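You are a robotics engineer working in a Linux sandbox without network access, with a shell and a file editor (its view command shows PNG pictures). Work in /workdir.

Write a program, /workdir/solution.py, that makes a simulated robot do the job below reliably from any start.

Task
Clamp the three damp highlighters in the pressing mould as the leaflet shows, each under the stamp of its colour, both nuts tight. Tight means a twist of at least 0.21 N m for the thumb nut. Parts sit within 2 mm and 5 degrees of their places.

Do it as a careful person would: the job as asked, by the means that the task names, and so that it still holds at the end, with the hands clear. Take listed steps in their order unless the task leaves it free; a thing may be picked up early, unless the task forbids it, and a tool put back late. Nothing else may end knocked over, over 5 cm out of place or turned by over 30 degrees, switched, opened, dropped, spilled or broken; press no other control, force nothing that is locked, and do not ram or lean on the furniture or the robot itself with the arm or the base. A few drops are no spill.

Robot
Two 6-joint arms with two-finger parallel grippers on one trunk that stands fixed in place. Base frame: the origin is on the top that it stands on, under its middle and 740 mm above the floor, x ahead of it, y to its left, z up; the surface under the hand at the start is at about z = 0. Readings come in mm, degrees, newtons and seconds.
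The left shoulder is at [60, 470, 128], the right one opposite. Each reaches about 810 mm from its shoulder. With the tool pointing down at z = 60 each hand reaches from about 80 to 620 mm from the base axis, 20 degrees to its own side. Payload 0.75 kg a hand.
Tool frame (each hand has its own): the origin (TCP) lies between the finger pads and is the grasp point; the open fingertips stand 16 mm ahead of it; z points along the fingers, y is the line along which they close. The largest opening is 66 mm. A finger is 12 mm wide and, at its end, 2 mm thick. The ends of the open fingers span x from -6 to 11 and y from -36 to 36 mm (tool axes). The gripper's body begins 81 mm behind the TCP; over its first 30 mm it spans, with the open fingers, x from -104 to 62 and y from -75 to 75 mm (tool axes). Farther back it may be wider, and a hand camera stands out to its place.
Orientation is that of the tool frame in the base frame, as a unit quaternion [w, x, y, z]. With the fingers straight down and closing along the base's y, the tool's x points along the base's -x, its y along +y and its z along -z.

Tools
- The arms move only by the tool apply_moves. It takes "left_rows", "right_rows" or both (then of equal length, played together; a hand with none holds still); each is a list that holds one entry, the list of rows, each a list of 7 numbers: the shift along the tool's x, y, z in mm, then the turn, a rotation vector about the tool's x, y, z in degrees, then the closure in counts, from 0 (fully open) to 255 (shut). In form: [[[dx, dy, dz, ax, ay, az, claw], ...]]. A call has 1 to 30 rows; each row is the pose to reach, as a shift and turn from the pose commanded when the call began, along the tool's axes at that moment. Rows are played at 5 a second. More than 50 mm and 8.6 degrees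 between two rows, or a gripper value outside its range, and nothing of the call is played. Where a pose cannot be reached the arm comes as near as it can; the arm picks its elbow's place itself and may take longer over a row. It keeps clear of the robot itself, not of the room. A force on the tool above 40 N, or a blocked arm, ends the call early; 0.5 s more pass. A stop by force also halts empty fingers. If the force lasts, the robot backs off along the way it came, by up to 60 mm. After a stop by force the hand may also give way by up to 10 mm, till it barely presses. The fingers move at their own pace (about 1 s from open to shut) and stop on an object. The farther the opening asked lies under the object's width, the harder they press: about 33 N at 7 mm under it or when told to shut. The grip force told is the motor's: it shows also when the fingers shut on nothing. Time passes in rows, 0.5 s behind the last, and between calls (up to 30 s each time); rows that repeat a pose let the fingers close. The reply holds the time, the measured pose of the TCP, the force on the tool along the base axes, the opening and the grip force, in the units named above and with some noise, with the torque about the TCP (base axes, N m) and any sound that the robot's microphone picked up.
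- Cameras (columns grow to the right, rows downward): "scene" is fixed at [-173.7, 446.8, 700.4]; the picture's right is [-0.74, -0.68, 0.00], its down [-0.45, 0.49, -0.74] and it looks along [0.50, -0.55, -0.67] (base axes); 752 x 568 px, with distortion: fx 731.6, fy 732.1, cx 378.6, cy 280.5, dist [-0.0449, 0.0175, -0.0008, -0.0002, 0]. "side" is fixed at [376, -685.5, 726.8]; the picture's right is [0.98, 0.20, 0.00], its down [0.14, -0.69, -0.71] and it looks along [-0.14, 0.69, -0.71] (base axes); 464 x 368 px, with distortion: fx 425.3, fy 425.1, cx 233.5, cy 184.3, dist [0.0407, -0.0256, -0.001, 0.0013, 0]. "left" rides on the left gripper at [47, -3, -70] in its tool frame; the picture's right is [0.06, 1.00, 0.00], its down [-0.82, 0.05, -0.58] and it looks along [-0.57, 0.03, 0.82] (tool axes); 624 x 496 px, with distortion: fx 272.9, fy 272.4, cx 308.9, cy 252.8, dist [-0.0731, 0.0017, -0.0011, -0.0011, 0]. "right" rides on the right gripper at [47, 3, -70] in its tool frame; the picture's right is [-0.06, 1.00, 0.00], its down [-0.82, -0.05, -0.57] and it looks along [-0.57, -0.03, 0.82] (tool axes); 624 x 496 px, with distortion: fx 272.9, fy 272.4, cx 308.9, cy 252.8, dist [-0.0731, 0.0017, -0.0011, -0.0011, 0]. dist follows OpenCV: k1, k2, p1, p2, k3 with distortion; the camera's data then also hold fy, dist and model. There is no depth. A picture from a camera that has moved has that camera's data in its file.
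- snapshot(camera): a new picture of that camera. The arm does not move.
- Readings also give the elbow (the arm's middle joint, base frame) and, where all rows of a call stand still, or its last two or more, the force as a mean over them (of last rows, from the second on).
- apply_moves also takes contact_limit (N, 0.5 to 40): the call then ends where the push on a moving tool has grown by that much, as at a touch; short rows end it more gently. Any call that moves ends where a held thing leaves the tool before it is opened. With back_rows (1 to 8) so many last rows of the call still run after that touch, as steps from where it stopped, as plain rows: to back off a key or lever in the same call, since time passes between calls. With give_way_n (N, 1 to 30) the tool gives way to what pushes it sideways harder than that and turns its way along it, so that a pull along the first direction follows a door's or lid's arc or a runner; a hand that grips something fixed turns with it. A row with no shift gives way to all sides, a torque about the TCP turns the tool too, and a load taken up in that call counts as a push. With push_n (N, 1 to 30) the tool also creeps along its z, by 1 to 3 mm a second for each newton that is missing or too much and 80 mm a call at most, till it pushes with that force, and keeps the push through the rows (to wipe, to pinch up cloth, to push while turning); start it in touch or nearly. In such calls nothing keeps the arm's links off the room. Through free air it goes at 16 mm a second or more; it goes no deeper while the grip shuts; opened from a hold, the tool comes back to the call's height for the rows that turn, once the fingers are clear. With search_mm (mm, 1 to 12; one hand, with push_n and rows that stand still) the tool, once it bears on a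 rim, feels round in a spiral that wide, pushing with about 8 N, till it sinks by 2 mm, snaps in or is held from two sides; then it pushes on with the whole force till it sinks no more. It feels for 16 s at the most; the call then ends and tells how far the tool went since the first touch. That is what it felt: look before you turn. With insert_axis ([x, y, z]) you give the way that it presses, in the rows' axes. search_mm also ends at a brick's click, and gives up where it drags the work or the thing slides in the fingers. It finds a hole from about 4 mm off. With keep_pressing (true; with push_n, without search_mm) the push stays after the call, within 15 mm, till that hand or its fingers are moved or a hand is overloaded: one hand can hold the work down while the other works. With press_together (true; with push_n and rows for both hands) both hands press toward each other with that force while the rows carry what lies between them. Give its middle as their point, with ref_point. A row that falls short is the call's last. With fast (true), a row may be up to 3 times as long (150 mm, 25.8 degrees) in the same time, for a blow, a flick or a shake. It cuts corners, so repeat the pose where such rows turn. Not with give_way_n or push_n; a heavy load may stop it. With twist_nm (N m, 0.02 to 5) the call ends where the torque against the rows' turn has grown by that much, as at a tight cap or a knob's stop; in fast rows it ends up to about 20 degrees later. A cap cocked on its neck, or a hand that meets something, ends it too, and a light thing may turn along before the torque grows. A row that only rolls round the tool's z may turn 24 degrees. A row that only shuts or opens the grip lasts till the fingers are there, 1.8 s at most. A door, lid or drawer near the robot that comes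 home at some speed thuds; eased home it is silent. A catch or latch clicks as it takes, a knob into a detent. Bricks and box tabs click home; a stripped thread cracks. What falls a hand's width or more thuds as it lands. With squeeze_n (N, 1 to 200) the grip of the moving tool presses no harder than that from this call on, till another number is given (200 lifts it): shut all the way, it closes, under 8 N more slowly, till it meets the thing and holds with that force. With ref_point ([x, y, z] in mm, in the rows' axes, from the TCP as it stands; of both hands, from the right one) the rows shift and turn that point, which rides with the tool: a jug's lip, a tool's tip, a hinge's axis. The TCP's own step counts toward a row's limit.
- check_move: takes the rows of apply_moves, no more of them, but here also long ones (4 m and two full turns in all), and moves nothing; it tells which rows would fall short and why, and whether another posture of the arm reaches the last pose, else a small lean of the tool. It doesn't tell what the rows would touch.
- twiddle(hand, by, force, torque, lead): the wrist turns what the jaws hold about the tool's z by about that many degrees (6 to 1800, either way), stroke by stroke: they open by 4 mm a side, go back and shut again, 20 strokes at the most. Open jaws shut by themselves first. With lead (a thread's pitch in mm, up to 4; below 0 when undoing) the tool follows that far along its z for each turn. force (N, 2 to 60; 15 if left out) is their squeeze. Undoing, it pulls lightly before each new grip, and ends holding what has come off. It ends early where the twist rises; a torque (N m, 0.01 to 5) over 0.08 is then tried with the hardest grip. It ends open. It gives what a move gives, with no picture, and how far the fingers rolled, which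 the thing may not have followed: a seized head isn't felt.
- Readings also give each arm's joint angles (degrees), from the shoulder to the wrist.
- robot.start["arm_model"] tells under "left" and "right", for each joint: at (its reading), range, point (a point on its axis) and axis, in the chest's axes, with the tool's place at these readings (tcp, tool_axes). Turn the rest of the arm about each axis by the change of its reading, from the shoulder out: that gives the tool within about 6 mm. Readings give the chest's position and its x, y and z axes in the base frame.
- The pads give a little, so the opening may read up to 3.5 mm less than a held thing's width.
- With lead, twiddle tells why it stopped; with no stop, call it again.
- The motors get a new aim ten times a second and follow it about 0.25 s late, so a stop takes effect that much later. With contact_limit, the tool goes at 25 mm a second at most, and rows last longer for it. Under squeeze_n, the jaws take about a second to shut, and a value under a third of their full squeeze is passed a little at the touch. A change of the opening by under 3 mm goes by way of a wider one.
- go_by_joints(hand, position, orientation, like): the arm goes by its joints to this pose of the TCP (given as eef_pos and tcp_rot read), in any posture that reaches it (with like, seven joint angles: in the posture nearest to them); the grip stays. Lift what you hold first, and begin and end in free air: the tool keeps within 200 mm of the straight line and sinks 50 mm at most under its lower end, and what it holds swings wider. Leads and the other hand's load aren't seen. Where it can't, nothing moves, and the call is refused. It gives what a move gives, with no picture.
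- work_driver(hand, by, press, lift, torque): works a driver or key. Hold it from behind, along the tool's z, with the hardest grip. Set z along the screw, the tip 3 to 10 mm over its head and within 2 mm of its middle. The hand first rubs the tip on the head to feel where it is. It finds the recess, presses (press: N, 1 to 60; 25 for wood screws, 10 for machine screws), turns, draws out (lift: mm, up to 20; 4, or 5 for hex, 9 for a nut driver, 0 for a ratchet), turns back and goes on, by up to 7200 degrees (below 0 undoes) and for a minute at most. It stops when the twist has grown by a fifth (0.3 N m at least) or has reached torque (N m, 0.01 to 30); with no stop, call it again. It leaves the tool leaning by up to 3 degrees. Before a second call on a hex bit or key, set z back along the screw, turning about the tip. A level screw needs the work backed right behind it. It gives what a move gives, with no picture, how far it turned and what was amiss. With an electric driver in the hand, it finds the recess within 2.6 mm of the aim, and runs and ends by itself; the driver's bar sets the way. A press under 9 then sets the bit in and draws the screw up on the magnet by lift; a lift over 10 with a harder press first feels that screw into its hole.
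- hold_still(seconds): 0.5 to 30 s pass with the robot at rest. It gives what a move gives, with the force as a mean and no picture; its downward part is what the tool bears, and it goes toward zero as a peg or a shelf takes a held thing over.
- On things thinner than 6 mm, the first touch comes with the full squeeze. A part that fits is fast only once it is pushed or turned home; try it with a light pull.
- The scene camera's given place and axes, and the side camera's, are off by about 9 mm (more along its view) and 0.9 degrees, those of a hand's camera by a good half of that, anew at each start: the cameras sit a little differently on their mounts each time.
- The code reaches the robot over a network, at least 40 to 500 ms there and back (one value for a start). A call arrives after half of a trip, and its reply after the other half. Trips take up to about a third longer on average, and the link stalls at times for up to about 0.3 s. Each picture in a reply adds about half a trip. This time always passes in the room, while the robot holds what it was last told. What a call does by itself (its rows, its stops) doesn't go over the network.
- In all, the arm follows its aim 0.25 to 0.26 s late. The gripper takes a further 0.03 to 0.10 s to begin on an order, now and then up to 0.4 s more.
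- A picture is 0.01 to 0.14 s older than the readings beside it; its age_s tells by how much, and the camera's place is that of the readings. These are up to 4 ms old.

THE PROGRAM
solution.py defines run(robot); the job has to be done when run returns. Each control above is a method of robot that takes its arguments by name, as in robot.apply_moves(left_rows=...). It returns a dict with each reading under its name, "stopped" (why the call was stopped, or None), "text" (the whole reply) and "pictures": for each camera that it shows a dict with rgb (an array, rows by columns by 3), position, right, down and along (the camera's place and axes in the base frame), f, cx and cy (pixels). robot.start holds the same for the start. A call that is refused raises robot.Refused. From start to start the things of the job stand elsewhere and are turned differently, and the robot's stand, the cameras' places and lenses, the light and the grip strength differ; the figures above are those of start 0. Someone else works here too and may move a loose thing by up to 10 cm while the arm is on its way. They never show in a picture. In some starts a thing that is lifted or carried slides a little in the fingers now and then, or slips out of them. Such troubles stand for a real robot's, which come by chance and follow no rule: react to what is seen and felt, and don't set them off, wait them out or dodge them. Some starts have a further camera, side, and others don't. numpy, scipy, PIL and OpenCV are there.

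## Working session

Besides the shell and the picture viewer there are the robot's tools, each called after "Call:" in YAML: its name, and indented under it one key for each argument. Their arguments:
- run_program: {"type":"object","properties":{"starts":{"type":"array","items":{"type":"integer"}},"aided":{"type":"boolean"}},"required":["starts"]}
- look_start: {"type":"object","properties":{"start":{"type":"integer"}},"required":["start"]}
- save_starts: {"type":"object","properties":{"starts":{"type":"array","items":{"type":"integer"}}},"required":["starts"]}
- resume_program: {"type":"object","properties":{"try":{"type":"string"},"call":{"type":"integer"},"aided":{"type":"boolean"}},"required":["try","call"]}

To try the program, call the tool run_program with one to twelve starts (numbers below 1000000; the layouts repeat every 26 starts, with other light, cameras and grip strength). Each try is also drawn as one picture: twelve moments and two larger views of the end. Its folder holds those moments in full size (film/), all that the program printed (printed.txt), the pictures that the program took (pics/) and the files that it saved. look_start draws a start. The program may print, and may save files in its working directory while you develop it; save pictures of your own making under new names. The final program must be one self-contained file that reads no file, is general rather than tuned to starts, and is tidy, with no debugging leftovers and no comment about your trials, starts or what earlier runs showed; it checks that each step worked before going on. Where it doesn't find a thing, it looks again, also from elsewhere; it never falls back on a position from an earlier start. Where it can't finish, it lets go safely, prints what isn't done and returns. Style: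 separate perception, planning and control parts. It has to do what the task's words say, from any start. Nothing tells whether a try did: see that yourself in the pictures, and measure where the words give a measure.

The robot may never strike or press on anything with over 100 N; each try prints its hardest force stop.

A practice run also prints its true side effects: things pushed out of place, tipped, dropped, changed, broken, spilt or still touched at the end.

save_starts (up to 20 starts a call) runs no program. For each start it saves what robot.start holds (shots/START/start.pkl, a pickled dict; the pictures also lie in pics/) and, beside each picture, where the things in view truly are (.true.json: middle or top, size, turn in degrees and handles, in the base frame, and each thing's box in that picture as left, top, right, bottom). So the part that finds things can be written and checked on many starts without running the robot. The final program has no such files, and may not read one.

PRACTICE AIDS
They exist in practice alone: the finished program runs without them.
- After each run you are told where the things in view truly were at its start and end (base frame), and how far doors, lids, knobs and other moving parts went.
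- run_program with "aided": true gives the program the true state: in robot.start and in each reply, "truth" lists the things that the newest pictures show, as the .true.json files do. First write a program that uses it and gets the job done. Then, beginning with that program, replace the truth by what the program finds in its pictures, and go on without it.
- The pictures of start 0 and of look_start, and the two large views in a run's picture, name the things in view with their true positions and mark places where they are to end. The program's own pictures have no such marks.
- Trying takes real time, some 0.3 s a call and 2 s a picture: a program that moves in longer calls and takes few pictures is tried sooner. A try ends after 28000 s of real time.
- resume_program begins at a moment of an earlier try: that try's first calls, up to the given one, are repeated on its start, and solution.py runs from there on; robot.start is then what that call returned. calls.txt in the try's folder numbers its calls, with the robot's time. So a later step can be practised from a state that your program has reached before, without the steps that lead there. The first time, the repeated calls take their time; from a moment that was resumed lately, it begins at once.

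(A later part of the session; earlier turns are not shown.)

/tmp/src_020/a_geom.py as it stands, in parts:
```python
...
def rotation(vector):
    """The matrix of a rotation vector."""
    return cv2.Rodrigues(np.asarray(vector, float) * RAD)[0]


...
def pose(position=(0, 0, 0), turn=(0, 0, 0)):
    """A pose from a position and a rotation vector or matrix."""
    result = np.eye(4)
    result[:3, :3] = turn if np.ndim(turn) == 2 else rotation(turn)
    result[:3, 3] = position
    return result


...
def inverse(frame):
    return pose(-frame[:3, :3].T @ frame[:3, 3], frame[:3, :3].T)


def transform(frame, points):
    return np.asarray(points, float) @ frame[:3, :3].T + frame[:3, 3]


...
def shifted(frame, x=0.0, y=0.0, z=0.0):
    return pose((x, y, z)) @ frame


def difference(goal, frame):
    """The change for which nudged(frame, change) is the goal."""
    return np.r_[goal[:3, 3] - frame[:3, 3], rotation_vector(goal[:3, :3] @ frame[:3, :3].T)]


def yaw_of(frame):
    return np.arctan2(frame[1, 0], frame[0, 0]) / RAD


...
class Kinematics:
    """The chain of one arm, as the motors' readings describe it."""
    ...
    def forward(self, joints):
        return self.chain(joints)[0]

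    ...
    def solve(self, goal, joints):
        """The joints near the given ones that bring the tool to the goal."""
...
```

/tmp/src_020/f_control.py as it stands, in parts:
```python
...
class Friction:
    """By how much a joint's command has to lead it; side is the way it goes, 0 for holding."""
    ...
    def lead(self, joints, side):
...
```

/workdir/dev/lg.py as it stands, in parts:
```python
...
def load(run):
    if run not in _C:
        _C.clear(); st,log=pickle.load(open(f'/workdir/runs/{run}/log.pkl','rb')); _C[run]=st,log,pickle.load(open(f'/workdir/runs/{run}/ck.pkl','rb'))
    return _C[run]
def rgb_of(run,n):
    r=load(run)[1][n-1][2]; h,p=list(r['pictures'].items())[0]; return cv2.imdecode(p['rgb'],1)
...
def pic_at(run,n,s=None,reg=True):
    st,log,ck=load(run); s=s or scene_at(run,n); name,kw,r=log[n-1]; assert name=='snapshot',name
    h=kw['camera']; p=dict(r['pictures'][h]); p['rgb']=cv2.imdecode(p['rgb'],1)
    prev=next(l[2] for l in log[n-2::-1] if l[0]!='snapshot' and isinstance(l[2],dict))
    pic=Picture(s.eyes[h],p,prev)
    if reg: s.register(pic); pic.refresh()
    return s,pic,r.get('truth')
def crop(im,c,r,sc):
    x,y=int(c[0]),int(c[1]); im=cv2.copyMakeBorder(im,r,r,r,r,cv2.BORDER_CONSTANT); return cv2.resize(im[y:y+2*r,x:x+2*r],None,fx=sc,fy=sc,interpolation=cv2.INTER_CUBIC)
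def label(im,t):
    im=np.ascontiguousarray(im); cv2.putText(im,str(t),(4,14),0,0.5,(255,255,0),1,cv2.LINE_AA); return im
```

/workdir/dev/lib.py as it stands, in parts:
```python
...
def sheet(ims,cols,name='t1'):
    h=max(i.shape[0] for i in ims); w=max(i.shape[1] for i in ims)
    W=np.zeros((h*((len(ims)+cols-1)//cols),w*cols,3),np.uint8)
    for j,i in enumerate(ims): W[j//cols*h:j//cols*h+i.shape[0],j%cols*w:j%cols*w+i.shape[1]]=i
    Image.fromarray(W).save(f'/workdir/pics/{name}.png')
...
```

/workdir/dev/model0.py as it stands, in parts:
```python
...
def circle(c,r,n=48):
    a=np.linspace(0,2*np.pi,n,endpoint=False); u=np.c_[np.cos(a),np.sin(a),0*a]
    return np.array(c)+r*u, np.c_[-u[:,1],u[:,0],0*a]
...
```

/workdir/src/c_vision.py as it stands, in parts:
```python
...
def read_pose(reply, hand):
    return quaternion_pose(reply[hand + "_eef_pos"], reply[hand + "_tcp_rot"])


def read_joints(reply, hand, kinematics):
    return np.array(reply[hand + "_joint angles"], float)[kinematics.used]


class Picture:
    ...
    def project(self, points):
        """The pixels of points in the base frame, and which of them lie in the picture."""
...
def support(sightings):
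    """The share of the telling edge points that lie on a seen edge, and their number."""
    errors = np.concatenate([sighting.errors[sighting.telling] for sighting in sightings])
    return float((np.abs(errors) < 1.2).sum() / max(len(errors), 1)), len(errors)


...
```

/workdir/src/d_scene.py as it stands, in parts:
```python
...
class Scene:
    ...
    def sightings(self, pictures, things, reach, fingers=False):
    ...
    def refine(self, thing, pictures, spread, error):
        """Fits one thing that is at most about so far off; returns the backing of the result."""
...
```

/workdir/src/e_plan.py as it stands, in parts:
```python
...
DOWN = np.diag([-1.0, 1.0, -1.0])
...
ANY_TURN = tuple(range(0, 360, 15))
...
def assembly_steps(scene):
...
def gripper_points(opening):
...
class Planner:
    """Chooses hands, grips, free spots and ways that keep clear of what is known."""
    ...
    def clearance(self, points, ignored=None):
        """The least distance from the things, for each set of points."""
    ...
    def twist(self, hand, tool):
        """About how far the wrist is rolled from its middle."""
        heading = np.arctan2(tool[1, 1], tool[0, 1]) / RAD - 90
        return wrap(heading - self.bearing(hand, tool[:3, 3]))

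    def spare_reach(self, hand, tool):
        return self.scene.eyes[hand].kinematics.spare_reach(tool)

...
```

```bash
cd /workdir; cat > dev/cm.py <<'EOF'
exec(open('/workdir/dev/lg.py').read())
run,hand,a,b=sys.argv[1],sys.argv[2],int(sys.argv[3]),int(sys.argv[4])
st,log,ck=load(run); K=Kinematics(st,hand)
cmd=read_pose(st,hand); q=read_joints(st,hand,K); F=Friction(K)
q=K.solve(cmd,q); qc=q+0.8*F.lead(q,np.zeros(6)); cmd=K.forward(qc)
np.set_printoptions(precision=2,suppress=True,linewidth=200)
for n,(name,kw,r) in enumerate(log,1):
    if name=='apply_moves' and hand+'_rows' in kw and isinstance(r,dict):
        rows=kw[hand+'_rows'][0]; cmd=cmd@pose(rows[-1][:3],rows[-1][3:6])
        qn=K.solve(read_pose(r,hand),read_joints(r,hand,K)); qc2=K.solve(cmd,qn)
        if a<=n<=b: print(n,len(rows),'dcmd',qc2-qc,'dq',qn-q,'lead',qc2-qn-F.lead(qn,np.zeros(6)),r['stopped'] or '')
        q,qc=qn,qc2
EOF
python3 dev/cm.py 021_start121 left 1 100
```

```text
1 3 dcmd [-3.81 -7.82  4.55  0.16  1.8  -3.82] dq [-3.77 -6.38  3.75  0.24  1.96 -3.74] lead [-0.04 -1.33  0.86 -0.08 -0.15 -0.08] 
3 15 dcmd [  7.08   4.5   12.    -0.42 -14.94 -73.13] dq [  6.65   2.5   12.03  -0.25 -14.78 -73.39] lead [ 0.39  0.72  0.83 -0.25 -0.31  0.18] 
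5 17 dcmd [ 15.24 -20.74   8.38   0.22  11.18  95.46] dq [ 15.48 -19.4    8.91  -0.03  10.9   95.15] lead [ 0.15 -1.01  0.3  -0.   -0.03  0.49] 
7 9 dcmd [-29.05 -19.63  27.33   0.08  -7.57 -48.99] dq [-28.91 -20.04  27.04  -0.03  -7.49 -48.25] lead [ 0.01 -1.01  0.59  0.1  -0.1  -0.25] 
15 13 dcmd [ 10.33  64.8  -81.66   2.35  17.66   0.29] dq [ 10.28  64.16 -81.16   2.21  17.83  -0.04] lead [ 0.07  0.82  0.09  0.24 -0.28  0.08] 
17 17 dcmd [ -3.08 -50.86  65.9    0.1  -15.6   87.18] dq [ -2.77 -49.85  65.39   0.35 -15.98  86.87] lead [-0.24 -1.09  0.61 -0.01  0.1   0.39] 
19 30 dcmd [  14.65   20.09  -21.81   -0.33    2.57 -148.61] dq [  14.1    18.34  -20.29   -0.23    2.45 -148.05] lead [ 0.32  1.02 -0.91 -0.11  0.21 -0.17] 
20 7 dcmd [  1.73   3.61  -4.84  -0.02   1.16 -25.48] dq [  2.     3.57  -4.88  -0.2    0.82 -25.4 ] lead [ 0.05  1.13 -0.87  0.07  0.56 -0.25] 
22 22 dcmd [-24.49 -37.98  42.75   0.35  -4.97  86.06] dq [-24.18 -37.12  42.03   0.38  -4.92  85.51] lead [-0.26 -0.47 -0.15  0.04  0.51  0.31] 
31 1 dcmd [-0.  0. -0.  0.  0. -0.] dq [-0.37 -0.41  0.43  0.12  0.19  0.21] lead [ 0.12 -0.07 -0.57 -0.08  0.32  0.1 ] 
32 18 dcmd [  1.94  62.79 -59.09  -0.08  -2.93  21.78] dq [  2.03  63.11 -60.36  -0.22  -2.72  21.75] lead [0.03 0.81 0.7  0.06 0.1  0.13] 
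34 5 dcmd [-0.28  2.01  6.61  0.43 -8.72 -0.42] dq [-0.14  2.34  5.98  0.47 -8.05 -0.24] lead [-0.11  0.49  1.32  0.02 -0.56 -0.05] 
36 3 dcmd [ 0.35 -2.14  1.51 -0.27 -2.15  0.46] dq [ 0.22 -0.27  2.47  0.08 -3.02 -0.04] lead [ 0.02 -1.39  0.35 -0.32  0.32  0.45] 
37 3 dcmd [-0.25  2.84  0.62 -0.04 -1.11  0.04] dq [-0.23  0.48  0.33 -0.34 -0.67  0.42] lead [-0.    0.97  0.65 -0.03 -0.12  0.07] 
38 3 dcmd [-0.06  0.23 -0.39  0.63 -0.1  -0.65] dq [-0.09  0.18 -0.09  0.6  -0.13 -0.75] lead [ 0.03  1.02  0.35 -0.   -0.1   0.17] 
39 2 dcmd [-0.07  0.06 -0.07  0.22  0.45  0.19] dq [-0.07  0.01  0.11  0.23  0.29  0.21] lead [ 0.02  1.07  0.17 -0.01  0.05  0.15] 
40 1 dcmd [-0. -0.  0.  0. -0. -0.] dq [-0.01 -0.01  0.11  0.   -0.11 -0.02] lead [ 0.03  1.07  0.06 -0.01  0.16  0.17] 
41 3 dcmd [-0.06 -3.37 -1.37  0.03  2.09  0.12] dq [-0.03 -0.91 -0.9   0.03  2.05  0.07] lead [ 0.   -1.4  -0.41 -0.01  0.2   0.21] 
43 19 dcmd [ 15.72  12.16 -19.05   0.4    8.81   0.37] dq [ 16.51   8.71 -19.27   0.97   8.83   0.75] lead [-0.79  2.2  -0.17 -0.59  0.19 -0.16] 
45 5 dcmd [-0.17  0.05  1.04 -0.39 -1.29 -0.08] dq [ 0.22  0.43  0.52 -0.32 -0.94  0.42] lead [-1.17  1.82  0.35 -0.66 -0.16 -0.66] 
47 6 dcmd [ 0.98  0.5  -0.23 -2.54 -0.5   1.58] dq [ 0.61  0.89  0.19 -2.14 -0.33  1.57] lead [-0.8   1.42 -0.07 -1.06 -0.34 -0.66] 
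48 2 dcmd [ 0.48 -0.05  0.16 -1.61 -0.21  0.83] dq [ 0.49  0.11  0.02 -1.65 -0.1   0.63] lead [-0.81  1.26  0.07 -1.03 -0.45 -0.46] 
49 2 dcmd [ 0.4  -1.28  0.02 -1.33 -0.01  0.64] dq [ 0.36  0.08 -0.13 -1.16  0.04  0.54] lead [-0.77 -0.1   0.22 -1.19 -0.5  -0.35] 
50 2 dcmd [ 0.29  0.06 -0.09 -0.99  0.12  0.45] dq [ 0.32 -0.   -0.02 -1.12 -0.22  0.6 ] lead [-0.8  -0.03  0.14 -1.06 -0.15 -0.5 ] 
51 2 dcmd [ 0.25 -0.   -0.01 -0.88  0.42  0.1 ] dq [ 0.34  0.04 -0.04 -1.04  0.25  0.03] lead [-0.89 -0.07  0.18 -0.9   0.02 -0.43] 
52 2 dcmd [ 0.28  0.03 -0.03 -0.92  0.07  0.75] dq [ 0.23 -0.08  0.08 -0.83 -0.01  0.6 ] lead [-0.84  0.03  0.07 -0.99  0.11 -0.28] 
53 2 dcmd [ 0.17  1.39  0.07 -0.64 -0.45  0.3 ] dq [ 0.13  0.25 -0.3  -0.49  0.15  0.42] lead [-0.8   1.18  0.45 -1.15 -0.5  -0.4 ] 
54 2 dcmd [ 0.11 -1.22 -0.24 -0.38  0.69 -0.15] dq [ 0.12  0.08 -0.22 -0.39  0.29 -0.08] lead [-0.81 -0.12  0.43 -1.13 -0.1  -0.47] 
55 2 dcmd [ 0.09  1.51 -0.17 -0.36  0.15  0.14] dq [ 0.15 -0.06  0.32 -0.45 -0.42  0.02] lead [-0.87  1.46 -0.06 -1.05  0.47 -0.35] 
56 2 dcmd [ 0.13 -1.49  0.25 -0.41 -0.2   0.5 ] dq [ 0.1  -0.    0.08 -0.32 -0.01  0.27] lead [-0.84 -0.03  0.12 -1.14  0.28 -0.12] 
57 1 dcmd [ 0. -0.  0. -0. -0.  0.] dq [ 0.25  0.18 -0.35  0.42  0.19 -0.06] lead [-1.09 -0.21  0.47 -1.56  0.09 -0.06] 
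58 5 dcmd [ 0.38 -2.05 -4.66  1.21  4.95 -0.99] dq [-0.24 -0.48 -4.08  0.17  4.74 -0.78] lead [-0.47 -1.79 -0.11 -0.51  0.3  -0.27] 
60 1 dcmd [-0.  0. -0.  0.  0. -0.] dq [ 0.09 -0.1  -0.53  0.11  0.28 -0.2 ] lead [-0.56 -1.69  0.42 -0.62  0.03 -0.06] 
61 16 dcmd [-5.33 -1.09 -4.49 12.75  5.57 54.15] dq [-5.69 -1.32 -4.84 12.05  5.9  54.03] lead [-0.2  -1.47  0.77  0.08 -0.3   0.06] 
63 6 dcmd [ 1.76  3.74  7.64 -4.39 -8.14  1.28] dq [ 1.53  1.47  7.2  -4.31 -7.65  1.24] lead [ 0.03  0.81  1.21 -0.01 -0.8   0.1 ] 
65 4 dcmd [-0.95 -2.79  2.11  2.74 -2.4  -1.08] dq [-0.93 -0.67  2.85  2.57 -3.15 -0.92] lead [ 0.01 -1.31  0.48  0.15 -0.04 -0.06] 
66 2 dcmd [-0.4   1.18 -0.31  1.67  0.48 -0.8 ] dq [-0.43 -0.18  0.18  1.79  0.56 -0.86] lead [ 0.04  0.04 -0.01  0.03 -0.13  0.  ] 
67 2 dcmd [-0.3  -0.12  0.12  1.16 -0.55 -0.6 ] dq [-0.13  0.04 -0.15  0.77 -0.64 -0.23] lead [-0.14 -0.11  0.26  0.42 -0.02 -0.37] 
68 3 dcmd [-0.09  1.61 -0.1   0.4   0.48 -0.16] dq [-0.23  0.06  0.13  0.83 -0.06 -0.84] lead [ 0.    1.43  0.03 -0.    0.52  0.31] 
69 2 dcmd [-0.16 -1.49  0.08  0.63  0.03 -0.09] dq [-0.1  -0.02  0.08  0.44  0.63  0.03] lead [-0.05 -0.04  0.03  0.19 -0.09  0.2 ] 
70 2 dcmd [-0.07 -0.01  0.05  0.32 -0.52 -0.18] dq [ 0.    0.1  -0.23  0.1  -0.32 -0.03] lead [-0.13 -0.15  0.31  0.4  -0.28  0.04] 
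71 4 dcmd [ 1.59  1.81  1.07 -4.32 -1.17  2.01] dq [ 1.2   0.78  0.83 -3.68 -1.16  1.61] lead [ 0.26  0.89  0.55 -0.24 -0.3   0.45] 
72 2 dcmd [-0.39  0.23 -0.38  1.25 -0.09 -0.61] dq [-0.26  0.09 -0.19  0.73  0.03 -0.12] lead [ 0.13  1.03  0.36  0.29 -0.43 -0.04] 
73 2 dcmd [-0.21  0.11 -0.15  0.69  0.19 -0.34] dq [-0.22  0.12 -0.23  0.7   0.15 -0.07] lead [ 0.14  1.02  0.43  0.28 -0.39 -0.32] 
74 2 dcmd [-0.17 -1.13 -0.19  0.59  0.64 -0.32] dq [-0.14 -0.16  0.36  0.88 -0.31 -0.79] lead [ 0.11  0.05 -0.11 -0.01  0.56  0.15] 
75 2 dcmd [-0.11 -0.13  0.29  0.36 -0.32 -0.2 ] dq [ 0.   -0.04  0.07  0.   -0.03 -0.  ] lead [-0.01 -0.04  0.1   0.36  0.28 -0.05] 
76 2 dcmd [ 0.   -0.03  0.06  0.02 -0.06 -0.  ] dq [ 0.01 -0.04  0.04 -0.03  0.1   0.02] lead [-0.02 -0.03  0.11  0.4   0.11 -0.07] 
77 2 dcmd [ 0.01 -0.03  0.04  0.   -0.48  0.  ] dq [-0.08  0.08 -0.15  0.36  0.05 -0.14] lead [ 0.08 -0.14  0.3   0.05 -0.42  0.07] 
78 1 dcmd [-0. -0.  0.  0. -0. -0.] dq [ 0.09 -0.1   0.33  0.07 -0.03  0.57] lead [-0.01 -0.04 -0.03 -0.03 -0.39 -0.5 ] 
79 3 dcmd [ 0.03 -1.91 -1.78  0.11  2.75  0.82] dq [-0.03 -0.57 -1.94  0.1   2.91 -0.01] lead [ 0.05 -1.38  0.13 -0.01 -0.55  0.34] 
81 17 dcmd [  1.5    3.44  -1.23  -5.51   0.81 -42.72] dq [  1.66   1.54  -2.97  -5.21   1.18 -42.35] lead [-0.1   0.54  1.88 -0.31 -0.92 -0.04] 
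83 3 dcmd [-0.16 -2.25  0.69 -0.09 -1.08  0.04] dq [ 0.01 -0.41  1.76 -0.06 -1.67  0.16] lead [-0.27 -1.3   0.81 -0.34 -0.33 -0.15] 
85 4 dcmd [ 0.23  3.15 -0.47 -0.44 -0.19  0.43] dq [ 0.09  0.68  0.11 -0.2  -0.24  0.08] lead [-0.13  1.18  0.23 -0.57 -0.28  0.19] 
86 2 dcmd [ 0.07 -1.32  0.09 -0.24 -0.09  0.13] dq [ 0.07  0.02  0.04 -0.29 -0.24  0.33] lead [-0.13 -0.16  0.29 -0.53 -0.13 -0.01] 
87 2 dcmd [ 0.06  0.01  0.03 -0.21  0.4   0.09] dq [ 0.03  0.02 -0.02 -0.06  0.1   0.04] lead [-0.1  -0.17  0.34 -0.67  0.17  0.04] 
88 2 dcmd [ 0.02  0.02 -0.02 -0.1   0.03  0.03] dq [ 0.04  0.1  -0.23 -0.12  0.32  0.06] lead [-0.11 -0.25  0.55 -0.65 -0.12  0.01] 
89 2 dcmd [ 0.03  0.08 -0.18 -0.11  0.21 -0.14] dq [ 0.18 -0.11  0.19 -0.51 -0.13  0.02] lead [-0.27 -0.07  0.17 -0.24  0.22 -0.15] 
90 2 dcmd [ 0.14 -0.09  0.15 -0.44 -0.16  0.41] dq [ 0.03  0.09 -0.13 -0.16  0.07  0.4 ] lead [-0.15 -0.24  0.45 -0.53 -0.01 -0.13] 
91 2 dcmd [ 0.02  0.07 -0.1  -0.09  0.11 -0.15] dq [ 0.04 -0.12  0.12 -0.1  -0.06 -0.18] lead [-0.17 -0.05  0.23 -0.52  0.17 -0.1 ] 
92 2 dcmd [ 0.03 -0.09  0.1  -0.11 -0.08  0.05] dq [-0.  0. -0. -0.  0.  0.] lead [-0.13 -0.14  0.33 -0.63  0.08 -0.05] 
93 2 dcmd [-0.    0.   -0.   -0.02  0.    0.  ] dq [0. 0. 0. 0. 0. 0.] lead [-0.13 -0.14  0.33 -0.65  0.09 -0.05] 
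94 2 dcmd [-0.   -0.    0.   -0.02  0.    0.  ] dq [0. 0. 0. 0. 0. 0.] lead [-0.13 -0.14  0.33 -0.66  0.09 -0.05] 
95 1 dcmd [ 0. -0.  0. -0. -0. -0.] dq [ 0.23 -0.07  0.02  0.13 -0.81 -0.49] lead [-0.36 -0.07  0.31 -0.79  0.91  0.44] 
96 5 dcmd [ 0.25 -2.24 -4.49  0.3   4.16 -0.56] dq [ 0.11 -0.52 -3.63 -0.22  4.69 -0.07] lead [-0.22 -1.8  -0.55 -0.28  0.37 -0.05] 
98 1 dcmd [ 0.  0. -0. -0.  0.  0.] dq [ 0.11 -0.46 -0.71  0.1   0.57 -0.33] lead [-0.33 -1.34  0.16 -0.38 -0.19  0.29] 
99 10 dcmd [  3.26 -32.72  54.34  -7.87 -21.2    7.03] dq [  2.69 -35.13  54.02  -7.98 -21.3    6.9 ] lead [ 0.24  0.5   0.47 -0.27 -0.05  0.42] 
```

```bash
cd /workdir; cat > /tmp/x.py <<'EOF'
exec(open('/workdir/dev/lg.py').read())
st,log,ck=load('021_start121')
print({k:(v if k in('at','range') else None) for k,v in st['arm_model']['left'].items()})
K=Kinematics(st,'left')
for n in (41,43,45,47,56,58,61,63,65,81,83,94):
    r=log[n-1][2]; print(n,r['left_joint angles'],r['left_eef_pos'],round(K.spare_reach(read_pose(r,'left')),1), np.round(difference(K.forward(read_joints(r,'left',K)),read_pose(r,'left')),1))
print(log[42][2]['text'])
EOF
python3 /tmp/x.py
```

```text
{'at': [51.65, 15.72, 0.0, 70.09, 0.04, 95.07, 51.54], 'range': [[-175.0, 175.0], [-104.0, 70.0], [0.0, 0.0], [2.0, 178.0], [-175.0, 175.0], [-105.0, 126.0], [-175.0, 175.0]], 'point': None, 'axis': None, 'slides': None, 'tcp': None, 'tool_axes': None}
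41 [41.9, 36.0, 0.0, 71.0, 3.4, 73.7, 41.9] [431.5, 121.8, 48.4] 80.6 [-0.3 -0.1  0.4 -0.   0.   0. ]
43 [58.4, 44.8, 0.0, 51.7, 4.4, 82.5, 42.7] [338.2, -10.7, 66.3] 37.4 [-0.2 -0.2 -0.3  0.   0.1  0.1]
45 [58.6, 45.2, 0.0, 52.2, 4.1, 81.6, 43.1] [337.7, -11.7, 59.4] 38.4 [-0.2 -0.1  0.  -0.   0.1  0.1]
47 [59.2, 46.0, 0.0, 52.5, 1.8, 81.2, 44.6] [338.5, -10.1, 49.4] 38.7 [ 0.3  0.3  0.3  0.  -0.1 -0. ]
56 [61.4, 46.6, 0.0, 52.0, -5.5, 81.4, 47.5] [342.3, -8.9, 47.3] 38.3 [ 0.3  0.1  0.   0.1  0.1 -0. ]
58 [61.5, 46.2, 0.0, 47.8, -5.0, 86.2, 46.8] [341.1, -10.8, 73.0] 30.6 [-0.4  0.2 -0.1  0.1  0.  -0. ]
61 [55.9, 44.7, 0.0, 42.6, 7.1, 92.2, 100.7] [350.8, -3.2, 115.7] 22.3 [-0.2  0.2 -0.3  0.1 -0.1  0.1]
63 [57.4, 46.2, 0.0, 49.7, 3.0, 84.6, 101.8] [350.5, -2.4, 62.5] 33.6 [-0.5 -0.2  0.  -0.1  0.1 -0.1]
65 [56.5, 45.5, 0.0, 52.6, 5.4, 81.4, 101.0] [350.9, -2.6, 54.8] 38.8 [-0.3 -0.   0.  -0.  -0.1  0. ]
81 [57.8, 47.2, 0.0, 48.6, 3.3, 84.6, 57.8] [347.5, -7.9, 57.8] 32.0 [-0.  -0.1  0.8 -0.  -0.   0. ]
83 [57.8, 46.8, 0.0, 50.5, 3.2, 82.8, 57.9] [347.2, -7.1, 52.6] 35.0 [ 0.1  0.2 -0.  -0.  -0.1 -0. ]
94 [58.3, 47.5, 0.0, 50.5, 1.8, 82.7, 58.7] [347.2, -6.3, 45.4] 35.2 [-0.3 -0.   0.1  0.   0.   0. ]
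time_s: 119.7
left_eef_pos: [338.2, -10.7, 66.3]
left_tcp_rot: [-0.023, 0.132, 0.991, -0.031]
left_contact_force: [-3.3, -2.4, 4.3]
left_moment: [0.18, -0.16, 0.07]
left_gripper_width: 42.9
left_grip_force: 12.1
left_joint angles: [58.4, 44.8, 0.0, 51.7, 4.4, 82.5, 42.7]
left_elbow: [194.8, 251.4, 299.9]
right_eef_pos: [218.2, -337.9, 197.3]
right_tcp_rot: [0.0, -0.198, 0.98, -0.019]
right_contact_force: [0.6, 0.8, 0.1]
right_moment: [-0.01, -0.01, 0.02]
right_gripper_width: 66.0
right_grip_force: 0.1
right_joint angles: [41.6, -28.2, 0.0, 122.7, -1.8, 86.6, 18.9]
right_elbow: [-6.9, -528.4, 423.0]
left joints allow a turn about the tool's z of: [210.0, -130.0]
chest position: [-0.1, 0.0, 128.1]
chest axes: [[1.0, 0.0, 0.0001], [0.0, 1.0, 0.0], [-0.0001, 0.0, 1.0]]
```

```bash
cd /workdir; cat > /tmp/x.py <<'EOF'
exec(open('/workdir/dev/lg.py').read())
run='021_start121'
s,pic,T=pic_at(run,42); P=Planner(s); step=assembly_steps(s)[0]; part=step.part
tl=[-0.4,-1.5]; part.holder='left'; part.pose=pose(turn=DOWN)@pose((-2.5,0.2,-20.2),rotation((-tl[1],tl[0],0))@rotation((0,0,-0.2)))
frame=s.mould.pose@step.seat; grip=inverse(part.pose)
for turn in ANY_TURN:
    tool=frame@pose(turn=(0,0,turn))@grip
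    pts=transform(tool,gripper_points(52))
    print(turn,'yaw',round(yaw_of(tool@pose(turn=DOWN))),'room',P.clearance(pts[None],part).round(2),'twist',round(P.twist('left',tool)),'reach',round(P.spare_reach('left',shifted(tool,z=16))))
ims=[label(rgb_of(run,n),n) for n in (44,46,59,84)]
sheet(ims,2) if 'sheet' in globals() else None
EOF
python3 /tmp/x.py; grep -n "def sheet" -A8 dev/lib.py
```

```text
0 yaw -90 room [0.] twist -31 reach 28
15 yaw -75 room [0.] twist -16 reach 29
30 yaw -60 room [0.] twist -1 reach 30
45 yaw -45 room [0.] twist 14 reach 32
60 yaw -30 room [0.] twist 29 reach 34
75 yaw -15 room [0.] twist 44 reach 35
90 yaw 0 room [0.] twist 59 reach 37
105 yaw 15 room [0.] twist 74 reach 39
120 yaw 30 room [0.] twist 89 reach 40
135 yaw 45 room [0.] twist 104 reach 41
150 yaw 60 room [0.] twist 119 reach 41
165 yaw 75 room [0.] twist 134 reach 41
180 yaw 90 room [0.] twist 149 reach 41
195 yaw 105 room [0.] twist 164 reach 40
210 yaw 120 room [0.] twist 179 reach 39
225 yaw 135 room [0.] twist -166 reach 37
240 yaw 150 room [0.] twist -151 reach 35
255 yaw 165 room [0.] twist -136 reach 33
270 yaw -180 room [0.] twist -121 reach 32
285 yaw -165 room [0.] twist -106 reach 30
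300 yaw -150 room [0.] twist -91 reach 29
315 yaw -135 room [0.] twist -76 reach 28
330 yaw -120 room [0.] twist -61 reach 28
345 yaw -105 room [0.] twist -46 reach 28
14:def sheet(ims,cols,name='t1'):
15-    h=max(i.shape[0] for i in ims); w=max(i.shape[1] for i in ims)
16-    W=np.zeros((h*((len(ims)+cols-1)//cols),w*cols,3),np.uint8)
17-    for j,i in enumerate(ims): W[j//cols*h:j//cols*h+i.shape[0],j%cols*w:j%cols*w+i.shape[1]]=i
18-    Image.fromarray(W).save(f'/workdir/pics/{name}.png')
19-SURV=(1,2,6,13,15,21,23,24)
20-def survey(S):
21-    d=pickle.load(open(f'/workdir/runs/007_start{S}/survey.pkl','rb')); st=d['start']
22-    eyes={h:Eye(st,h) for h in('left','right')}
```

```bash
cd /workdir; cp -r src /tmp/src_021; cat dev/dry.py; cat > /tmp/x.py <<'EOF'
exec(open('/workdir/dev/lg.py').read())
run='021_start129'
ims=[]
for n in (180,182,186):
    s,pic,T=pic_at(run,n); t=s.stamps['rose']; t.holder='right'
    for (p,tl) in (((-3.4,0,-28.2),(0.1,-0.4)),((-2.8,0.2,-22.5),(-11.6,-0.4))):
        t.pose=pose(turn=DOWN)@pose(p,rotation((-tl[1],tl[0],0)))
        b=s.refine(t,[pic],(1.5,0.5,0.4,0.15,0.15,0.3),5)
        print(n,round(b,2),(pose(turn=DOWN)@t.pose)[:3,3], support(s.sightings([pic],[t],2)))
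        sg=s.sightings([pic],[t],2)[0]; px=pic.project(sg.points)[0]; c=px.mean(0).astype(int); r=90; sc=3
        im=crop(pic.rgb,c,r,sc).copy()
        for q,e,tel in zip(px,sg.errors,sg.telling):
            cv2.circle(im,tuple(((q-c+r+0.5)*sc).astype(int).tolist()),2,(0,255,0) if abs(e)<1.2 else (255,0,0) if tel else (0,0,255),-1)
        ims.append(label(im,f'{n} {b:.2f}'))
sheet(ims[:4],2)
EOF
python3 /tmp/x.py
```

```text
exec(open('/workdir/dev/lib.py').read())
import io,contextlib,collections
class R:
    Refused=KeyError
    def __init__(s,st): s.start=st
W={'w':0}; LOG=[]
def _tool(s): return s.P
def _move(s,corners,*a,**k):
    for c in corners:
        if s.planner.spare_reach(s.hand,c)<2: LOG.append(('reach',s.hand,c[:3,3].round()))
        if abs(s.planner.twist(s.hand,c))>170: LOG.append(('twist',s.hand,c[:3,3].round()))
    if s.held and len(corners)>2: W.setdefault('ways',[]).append((s.held.name,[tuple(int(v) for v in transform(c,s.held.pose[:3,3])) for c in [s.P]+list(corners)]))
    s.P=corners[-1]; return True
def _settle(s,goal,*a,**k): s.P=goal; return 0.,0.
def _so(s,o,sq=0): s.O=o if o else W['w']-1
Arm.tool=_tool; Arm.move=_move; Arm.settle=_settle; Arm.nudge=_settle; Arm.set_opening=_so; Arm.opening=lambda s:s.O; Arm.relax=lambda s:None
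Hand.look=lambda s:None; Hand.watch=lambda s,step:None; Hand.held_offsets=lambda s,step:(0,step.entry-4)
Scene.relocate=Scene.backing=Scene.relocate_held=Scene.refine=lambda s,*a,**k:1.
def _sl(s,step,*a): step.part.pose=s.scene.mould.pose@step.seat; return True
Job.is_seated=_sl
NutHand.gauge_nut=lambda s,nut:0; NutHand.start_thread=lambda s,n:None
def _rd(s,n,h): n.pose=shifted(n.pose,z=h-THREAD_START)
NutHand.run_down=_rd; NutHand.meet_bar=NutHand.screw=lambda s,n,a:0
_osd=Hand.set_down
def _sd(s,step,spot): _osd(s,step,spot); step.part.pose=level_pose(*step.part.pose[:2,3],BOARD_TOP,yaw_of(step.part.pose)); W['relay']=W.get('relay',0)+1
Hand.set_down=_sd
def _se(s,part): raise Failure('dropped '+part.name)
Job.search=_se
def layout(S):
    st=pickle.load(open(f'/workdir/shots/{S}/start.pkl','rb')); T={}
    for f in glob.glob(f'/workdir/shots/{S}/pics/*.true.json'):
        L=json.load(open(f)); L=L if isinstance(L,list) else L['things']
        for x in L:
            if 'centre' in x: T[(x['name'],tuple(x['centre']))]=x
    j=Job(R(st)); s=j.scene; L=list(T.values())
    def get(n): return [x for x in L if n in x['name']]
    def put(t,x,z=None): t.pose=level_pose(*x['centre'][:2],x['centre'][2]-t.shape.height/2 if z is None else z,x.get('yaw',0))
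    put(s.board,get('work board')[0],0); put(s.mould,get('mould base')[0],8)
    lf=get('leaflet')
    if lf: put(s.leaflet,lf[0],0); s.leaflet.pose=s.leaflet.pose@pose((0,-68,0))
    for t in s.parts:
        if t in s.nuts: c=get('thumb nut'); put(t,c[min(s.nuts.index(t),len(c)-1)])
        else:
            c=get(t.name)
            if not c: return None
            put(t,c[0]); s.note_pedestal(t)
    for h,a in j.hands.items(): a.P=tool_pose(*PARKED[h]); a.O=66
    return j
def free(j,t,P,gap):
    s=j.scene; old=t.pose; t.pose=None
    pts=transform(P,np.vstack([t.shape.base_points(5)*k for k in (1,.6,.2)])); pts[:,2]=1
    ok=j.planner.clearance(pts[None],t)[0]>gap; t.pose=old; return ok
def disturb(j,t,rng,far=100,gap=6):
    for _ in range(200):
        a=rng.uniform(0,6.283); d=rng.uniform(35,far); x,y=t.pose[:2,3]+d*np.array([np.cos(a),np.sin(a)])
        P=level_pose(x,y,float(j.scene.ground(np.array([x,y,0]))),yaw_of(t.pose)+rng.uniform(-1,1)*(20 if far<=100 else 180))
        if x>20 and np.hypot(x,y)>88 and -440<y<260 and x<540 and free(j,t,P,gap): t.pose=P; return
def play(j):
    out=io.StringIO(); LOG.clear(); W['ways']=[]; W['relay']=0
    with contextlib.redirect_stdout(out):
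        try:
            for st in j.steps: W['w']=st.handling.width; P0=st.part.pose; j.install(st)
            j.tighten(); j.finish()
        except (Failure,Setback) as e: print('FAIL',e,P0[:2,3].round(),round(yaw_of(P0)),'board',j.scene.board.pose[:2,3])
    return [l for l in out.getvalue().split('\n') if l and 'Done' not in l]
if __name__=='__main__':
    mode,n0,n1=sys.argv[1],int(sys.argv[2]),int(sys.argv[3]); bad=0; t0=time.time()
    for k in range(n0,n1):
        rng=np.random.default_rng(k); j=layout(k%26)
        if j is None: continue
        if mode=='d':
            for i in rng.choice(10,4,replace=False): disturb(j,j.scene.parts[i],rng)
        if mode=='r':
            for t in j.scene.parts[3:]:
                for _ in range(2): disturb(j,t,rng,250,12)
        r=play(j)
        if r or LOG: print(k,collections.Counter(r),LOG[:3])
        bad+=any('FAIL' in l for l in r)
        if mode=='v':
            for w in W['ways']: print(w)
    print('bad',bad,'time',time.time()-t0)
180 1.0 [ -3.37   0.05 -28.13] (1.0, 30)
180 0.96 [ -2.97   0.17 -22.3 ] (0.9615384615384616, 26)
182 0.87 [ -3.41   0.01 -28.29] (0.8709677419354839, 31)
182 0.93 [ -2.86   0.22 -22.54] (0.9259259259259259, 27)
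186 1.0 [ -3.54   0.09 -28.2 ] (1.0, 30)
186 1.0 [ -2.83   0.17 -22.58] (1.0, 27)
```

View /workdir/pics/t1.png

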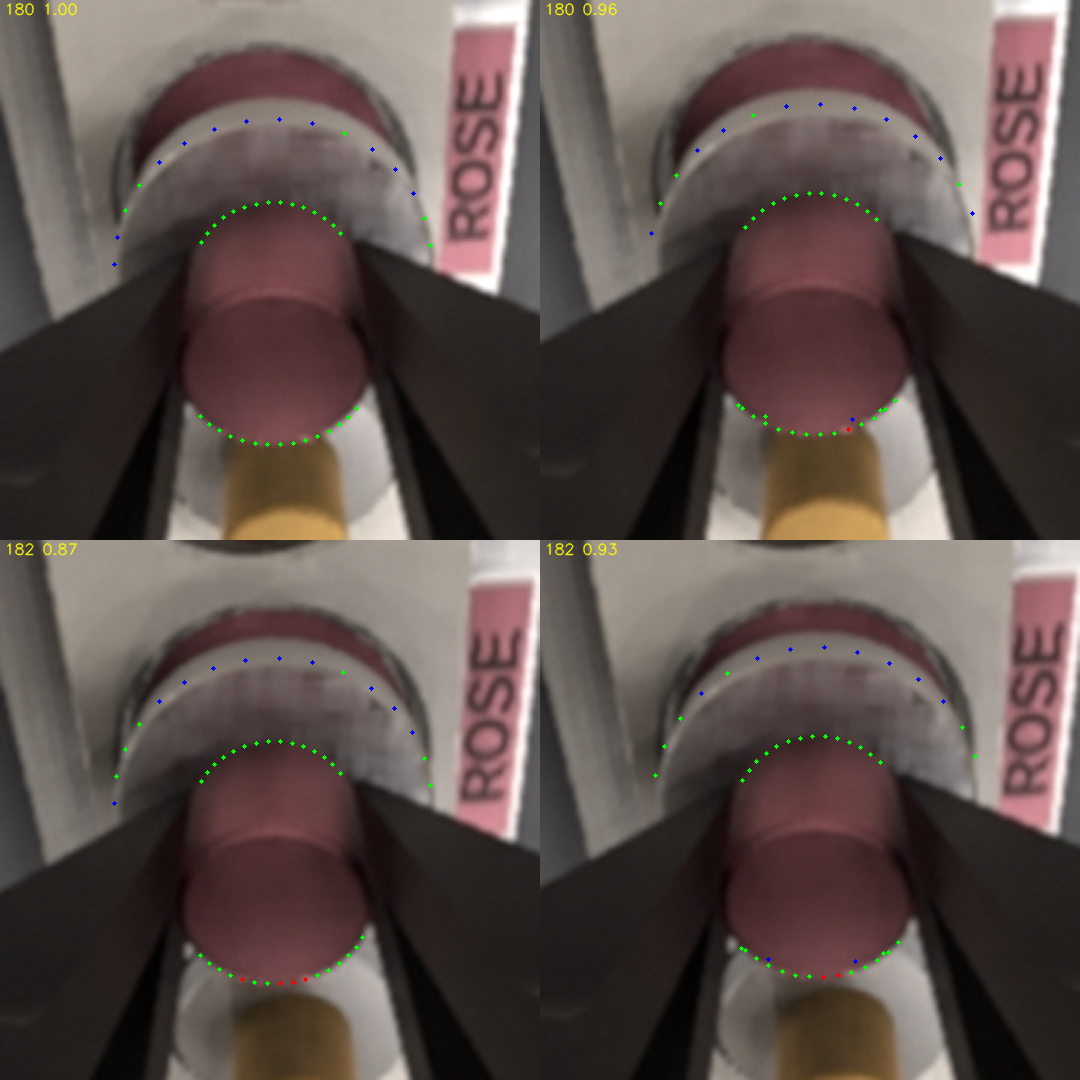

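```bash
cd /workdir; cat > dev/r4.py <<'EOF'
exec(open('/workdir/dev/lg.py').read())
import re
for run in sys.argv[1:]:
    tr=open(f'/workdir/runs/{run}/trace.txt').read().split('\n'); prev={}
    for l in tr:
        if ' reloc ' in l: prev={}
        m=re.match(r'\[(\d+) \d+s\]  held (.*?) ([\d.]+) \[(.*?)\] yaw (\S+) tilt \[(.*?)\].*est-true (\[.*?\])',l)
        if m:
            tl=np.array(m[6].split(),float); P=pose(turn=DOWN)@pose(np.array(m[4].split(),float),rotation((-tl[1],tl[0],0))@rotation((0,0,float(m[5]))))
            name=m[2]
            if name in prev:
                d=difference(P,prev[name]); firm='stamp' in name or 'nut' in name
                if float(m[3])<0.85 or np.abs(d[:3]).max()>1.5 or np.abs(d[3:5]).max()>3:
                    s,pic,T=pic_at(run,int(m[1])); t=[p for p in s.parts if p.name==name][0]; t.holder=pic.eye.hand; t.pose=prev[name]
                    b=s.refine(t,[pic],(1.5, 0.5, 0.4, 0.15, 0.15, 0.3) if firm else (2, 0.5, 1.0, 1.5, 3, 1.5),5)
                    print(run[-3:],m[1],name,'first',round(b,2),'final',m[3],d,'e-t',m[7])
            prev[name]=P
EOF
ls runs; python3 dev/r4.py $(ls runs | grep -E '^0(19|20|21)')
```

```text
003_start0
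004_start0
005_start0
005_start3
006_start3
007_start1
007_start13
007_start15
007_start2
007_start21
007_start23
007_start24
007_start6
008_start0
008_start2
009_start0
009_start2
009_start3
009_start4
009_start5
009_start7
010_start4
011_start0
011_start1
011_start2
011_start3
011_start5
011_start7
012_start0
012_start5
013_start0
014_start0
014_start5
015_start1
015_start3
015_start5
015_start7
016_start5
017_start5
018_start10
018_start13
018_start8
018_start9
019_start104
019_start105
019_start106
019_start107
019_start108
019_start110
020_start107
020_start109
020_start111
020_start115
020_start116
020_start118
020_start119
020_start120
021_start116
021_start118
021_start121
021_start122
021_start123
021_start124
021_start125
021_start126
021_start127
021_start128
021_start129
104 126 guide plate first 0.72 final 1.00 [ 0.9   0.1   6.8  -0.98  0.1   0.17] e-t [4.1 0.3 0.4]
104 163 gold stamp first 0.56 final 0.97 [ 0.3   0.1   5.2  -0.2  -0.9   0.01] e-t [ 4.  -0.9  0.4]
104 402 second nut first 0.82 final 0.82 [0.2 0.  0.1 0.  0.  0. ] e-t [4.8 0.6 0.7]
105 70 bronze pan first 1.0 final 0.98 [ 0.4 -0.1  3.7  0.2  1.4  0. ] e-t [-2.6 -1.2  0.3]
105 168 rose stamp first 0.6 final 1.00 [0.2 0.1 3.2 0.  1.9 0. ] e-t [-1.5 -0.9 -0.4]
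105 233 clamp bar first 1.0 final 1.00 [ 0.3  0.   3.1  0.3 -0.2 -0.1] e-t [-0.5  0.3  0.1]
106 208 bronze stamp first 0.83 final 0.83 [0. 0. 0. 0. 0. 0.] e-t [-2.9 -2.   0.1]
106 284 first nut first 0.86 final 0.84 [ 0.   0.   0.  -0.1  0.  -0. ] e-t [-2.4 -1.3  0.2]
110 186 bronze stamp first 0.77 final 0.74 [ 0.5 -0.2 -0.3  0.   0.   0. ] e-t [ 1.7 -1.3  0.6]
110 188 bronze stamp first 0.76 final 0.76 [ 0.  -0.1 -0.1  0.   0.   0. ] e-t [ 2.3 -1.3  0.2]
110 192 bronze stamp first 0.64 final 0.68 [ 0.1  0.1 -0.1  0.   0.   0. ] e-t [ 2.  -1.8  0.1]
110 274 first nut first 0.77 final 0.77 [0.2 0.  0.  0.  0.  0. ] e-t [ 3.9 -1.9 -0. ]
107 238 first nut first 0.81 final 0.81 [0.  0.  0.2 0.  0.  0. ] e-t [ 2.1  1.  -0.6]
111 181 bronze stamp first 0.9 final 0.84 [ 0.   0.  -0.1  0.   0.   0. ] e-t [-3.5 -1.5  0.3]
111 185 bronze stamp first 0.83 final 0.83 [0.1 0.  0.  0.  0.  0. ] e-t [-3.2 -1.5  0.7]
119 326 first nut first 0.77 final 0.77 [0.3 0.  0.  0.  0.  0. ] e-t [ 2.2 -1.5  0.2]
120 222 clamp bar first 0.74 final 1.00 [-1.1  0.1  4.8 -0.2 -0.1  0.1] e-t [-1.1  2.1 -0.7]
120 234 clamp bar first 1.0 final 1.00 [0.6  0.   0.1  0.14 5.2  0.81] e-t [-1.3  1.5 -0.1]
120 246 clamp bar first 1.0 final 1.00 [-1.    0.    0.    0.09 -5.4  -0.32] e-t [-0.5  1.8 -0.8]
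120 248 clamp bar first 1.0 final 1.00 [ 0.4  -0.1   0.3   0.02  4.29  0.62] e-t [-0.7  2.1 -1.2]
120 260 clamp bar first 1.0 final 1.00 [-0.5   0.1  -0.1  -0.02 -3.8  -0.52] e-t [-0.5  1.5 -0.3]
123 211 rose stamp first 0.81 final 0.77 [ 0.   0.1 -0.1  0.   0.   0. ] e-t [ 1.3 -1.9  0.7]
123 337 first nut first 0.15 final 0.15 [-0.2 -0.1 -0.1  0.   0.   0. ] e-t [8.8 2.9 2.1]
124 155 rose stamp first 0.23 final 0.38 [-6.1   0.    5.5  -0.2  -3.8   0.09] e-t [-4.3 -6.3  1.9]
124 157 rose stamp first 0.52 final 0.64 [-11.2   -0.1    0.1   -0.56 -28.3   -0.17] e-t [-1.9 -4.9 -0.1]
124 293 first nut first 0.84 final 0.84 [ 0.2 -0.2 -0.1  0.   0.   0. ] e-t [ 3.5 -2.8  0.2]
127 223 bronze stamp first 0.84 final 0.84 [ 0.2  0.1 -0.2  0.   0.   0. ] e-t [ 1.3 -0.9  0.5]
127 225 bronze stamp first 0.84 final 0.84 [ 0.1  0.  -0.1  0.   0.   0. ] e-t [ 1.1 -0.9  0.9]
128 132 gold stamp first 0.55 final 1.00 [ 1.5  -0.1   5.6  -0.39  9.6   0.12] e-t [-2.  -0.4 -2.4]
128 248 clamp bar first 1.0 final 1.00 [-0.2 -0.1  1.8  0.1 -0.1 -0. ] e-t [-1.8 -1.8 -0. ]
129 182 rose stamp first 0.87 final 0.96 [ -0.6    0.2   -5.7   -0.   -11.7    0.04] e-t [1.2 0.6 5.7]
129 200 rose stamp first 0.56 final 1.00 [-1.1  -0.2   1.7   0.5  -0.7   0.05] e-t [0.9 2.  3.5]
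```

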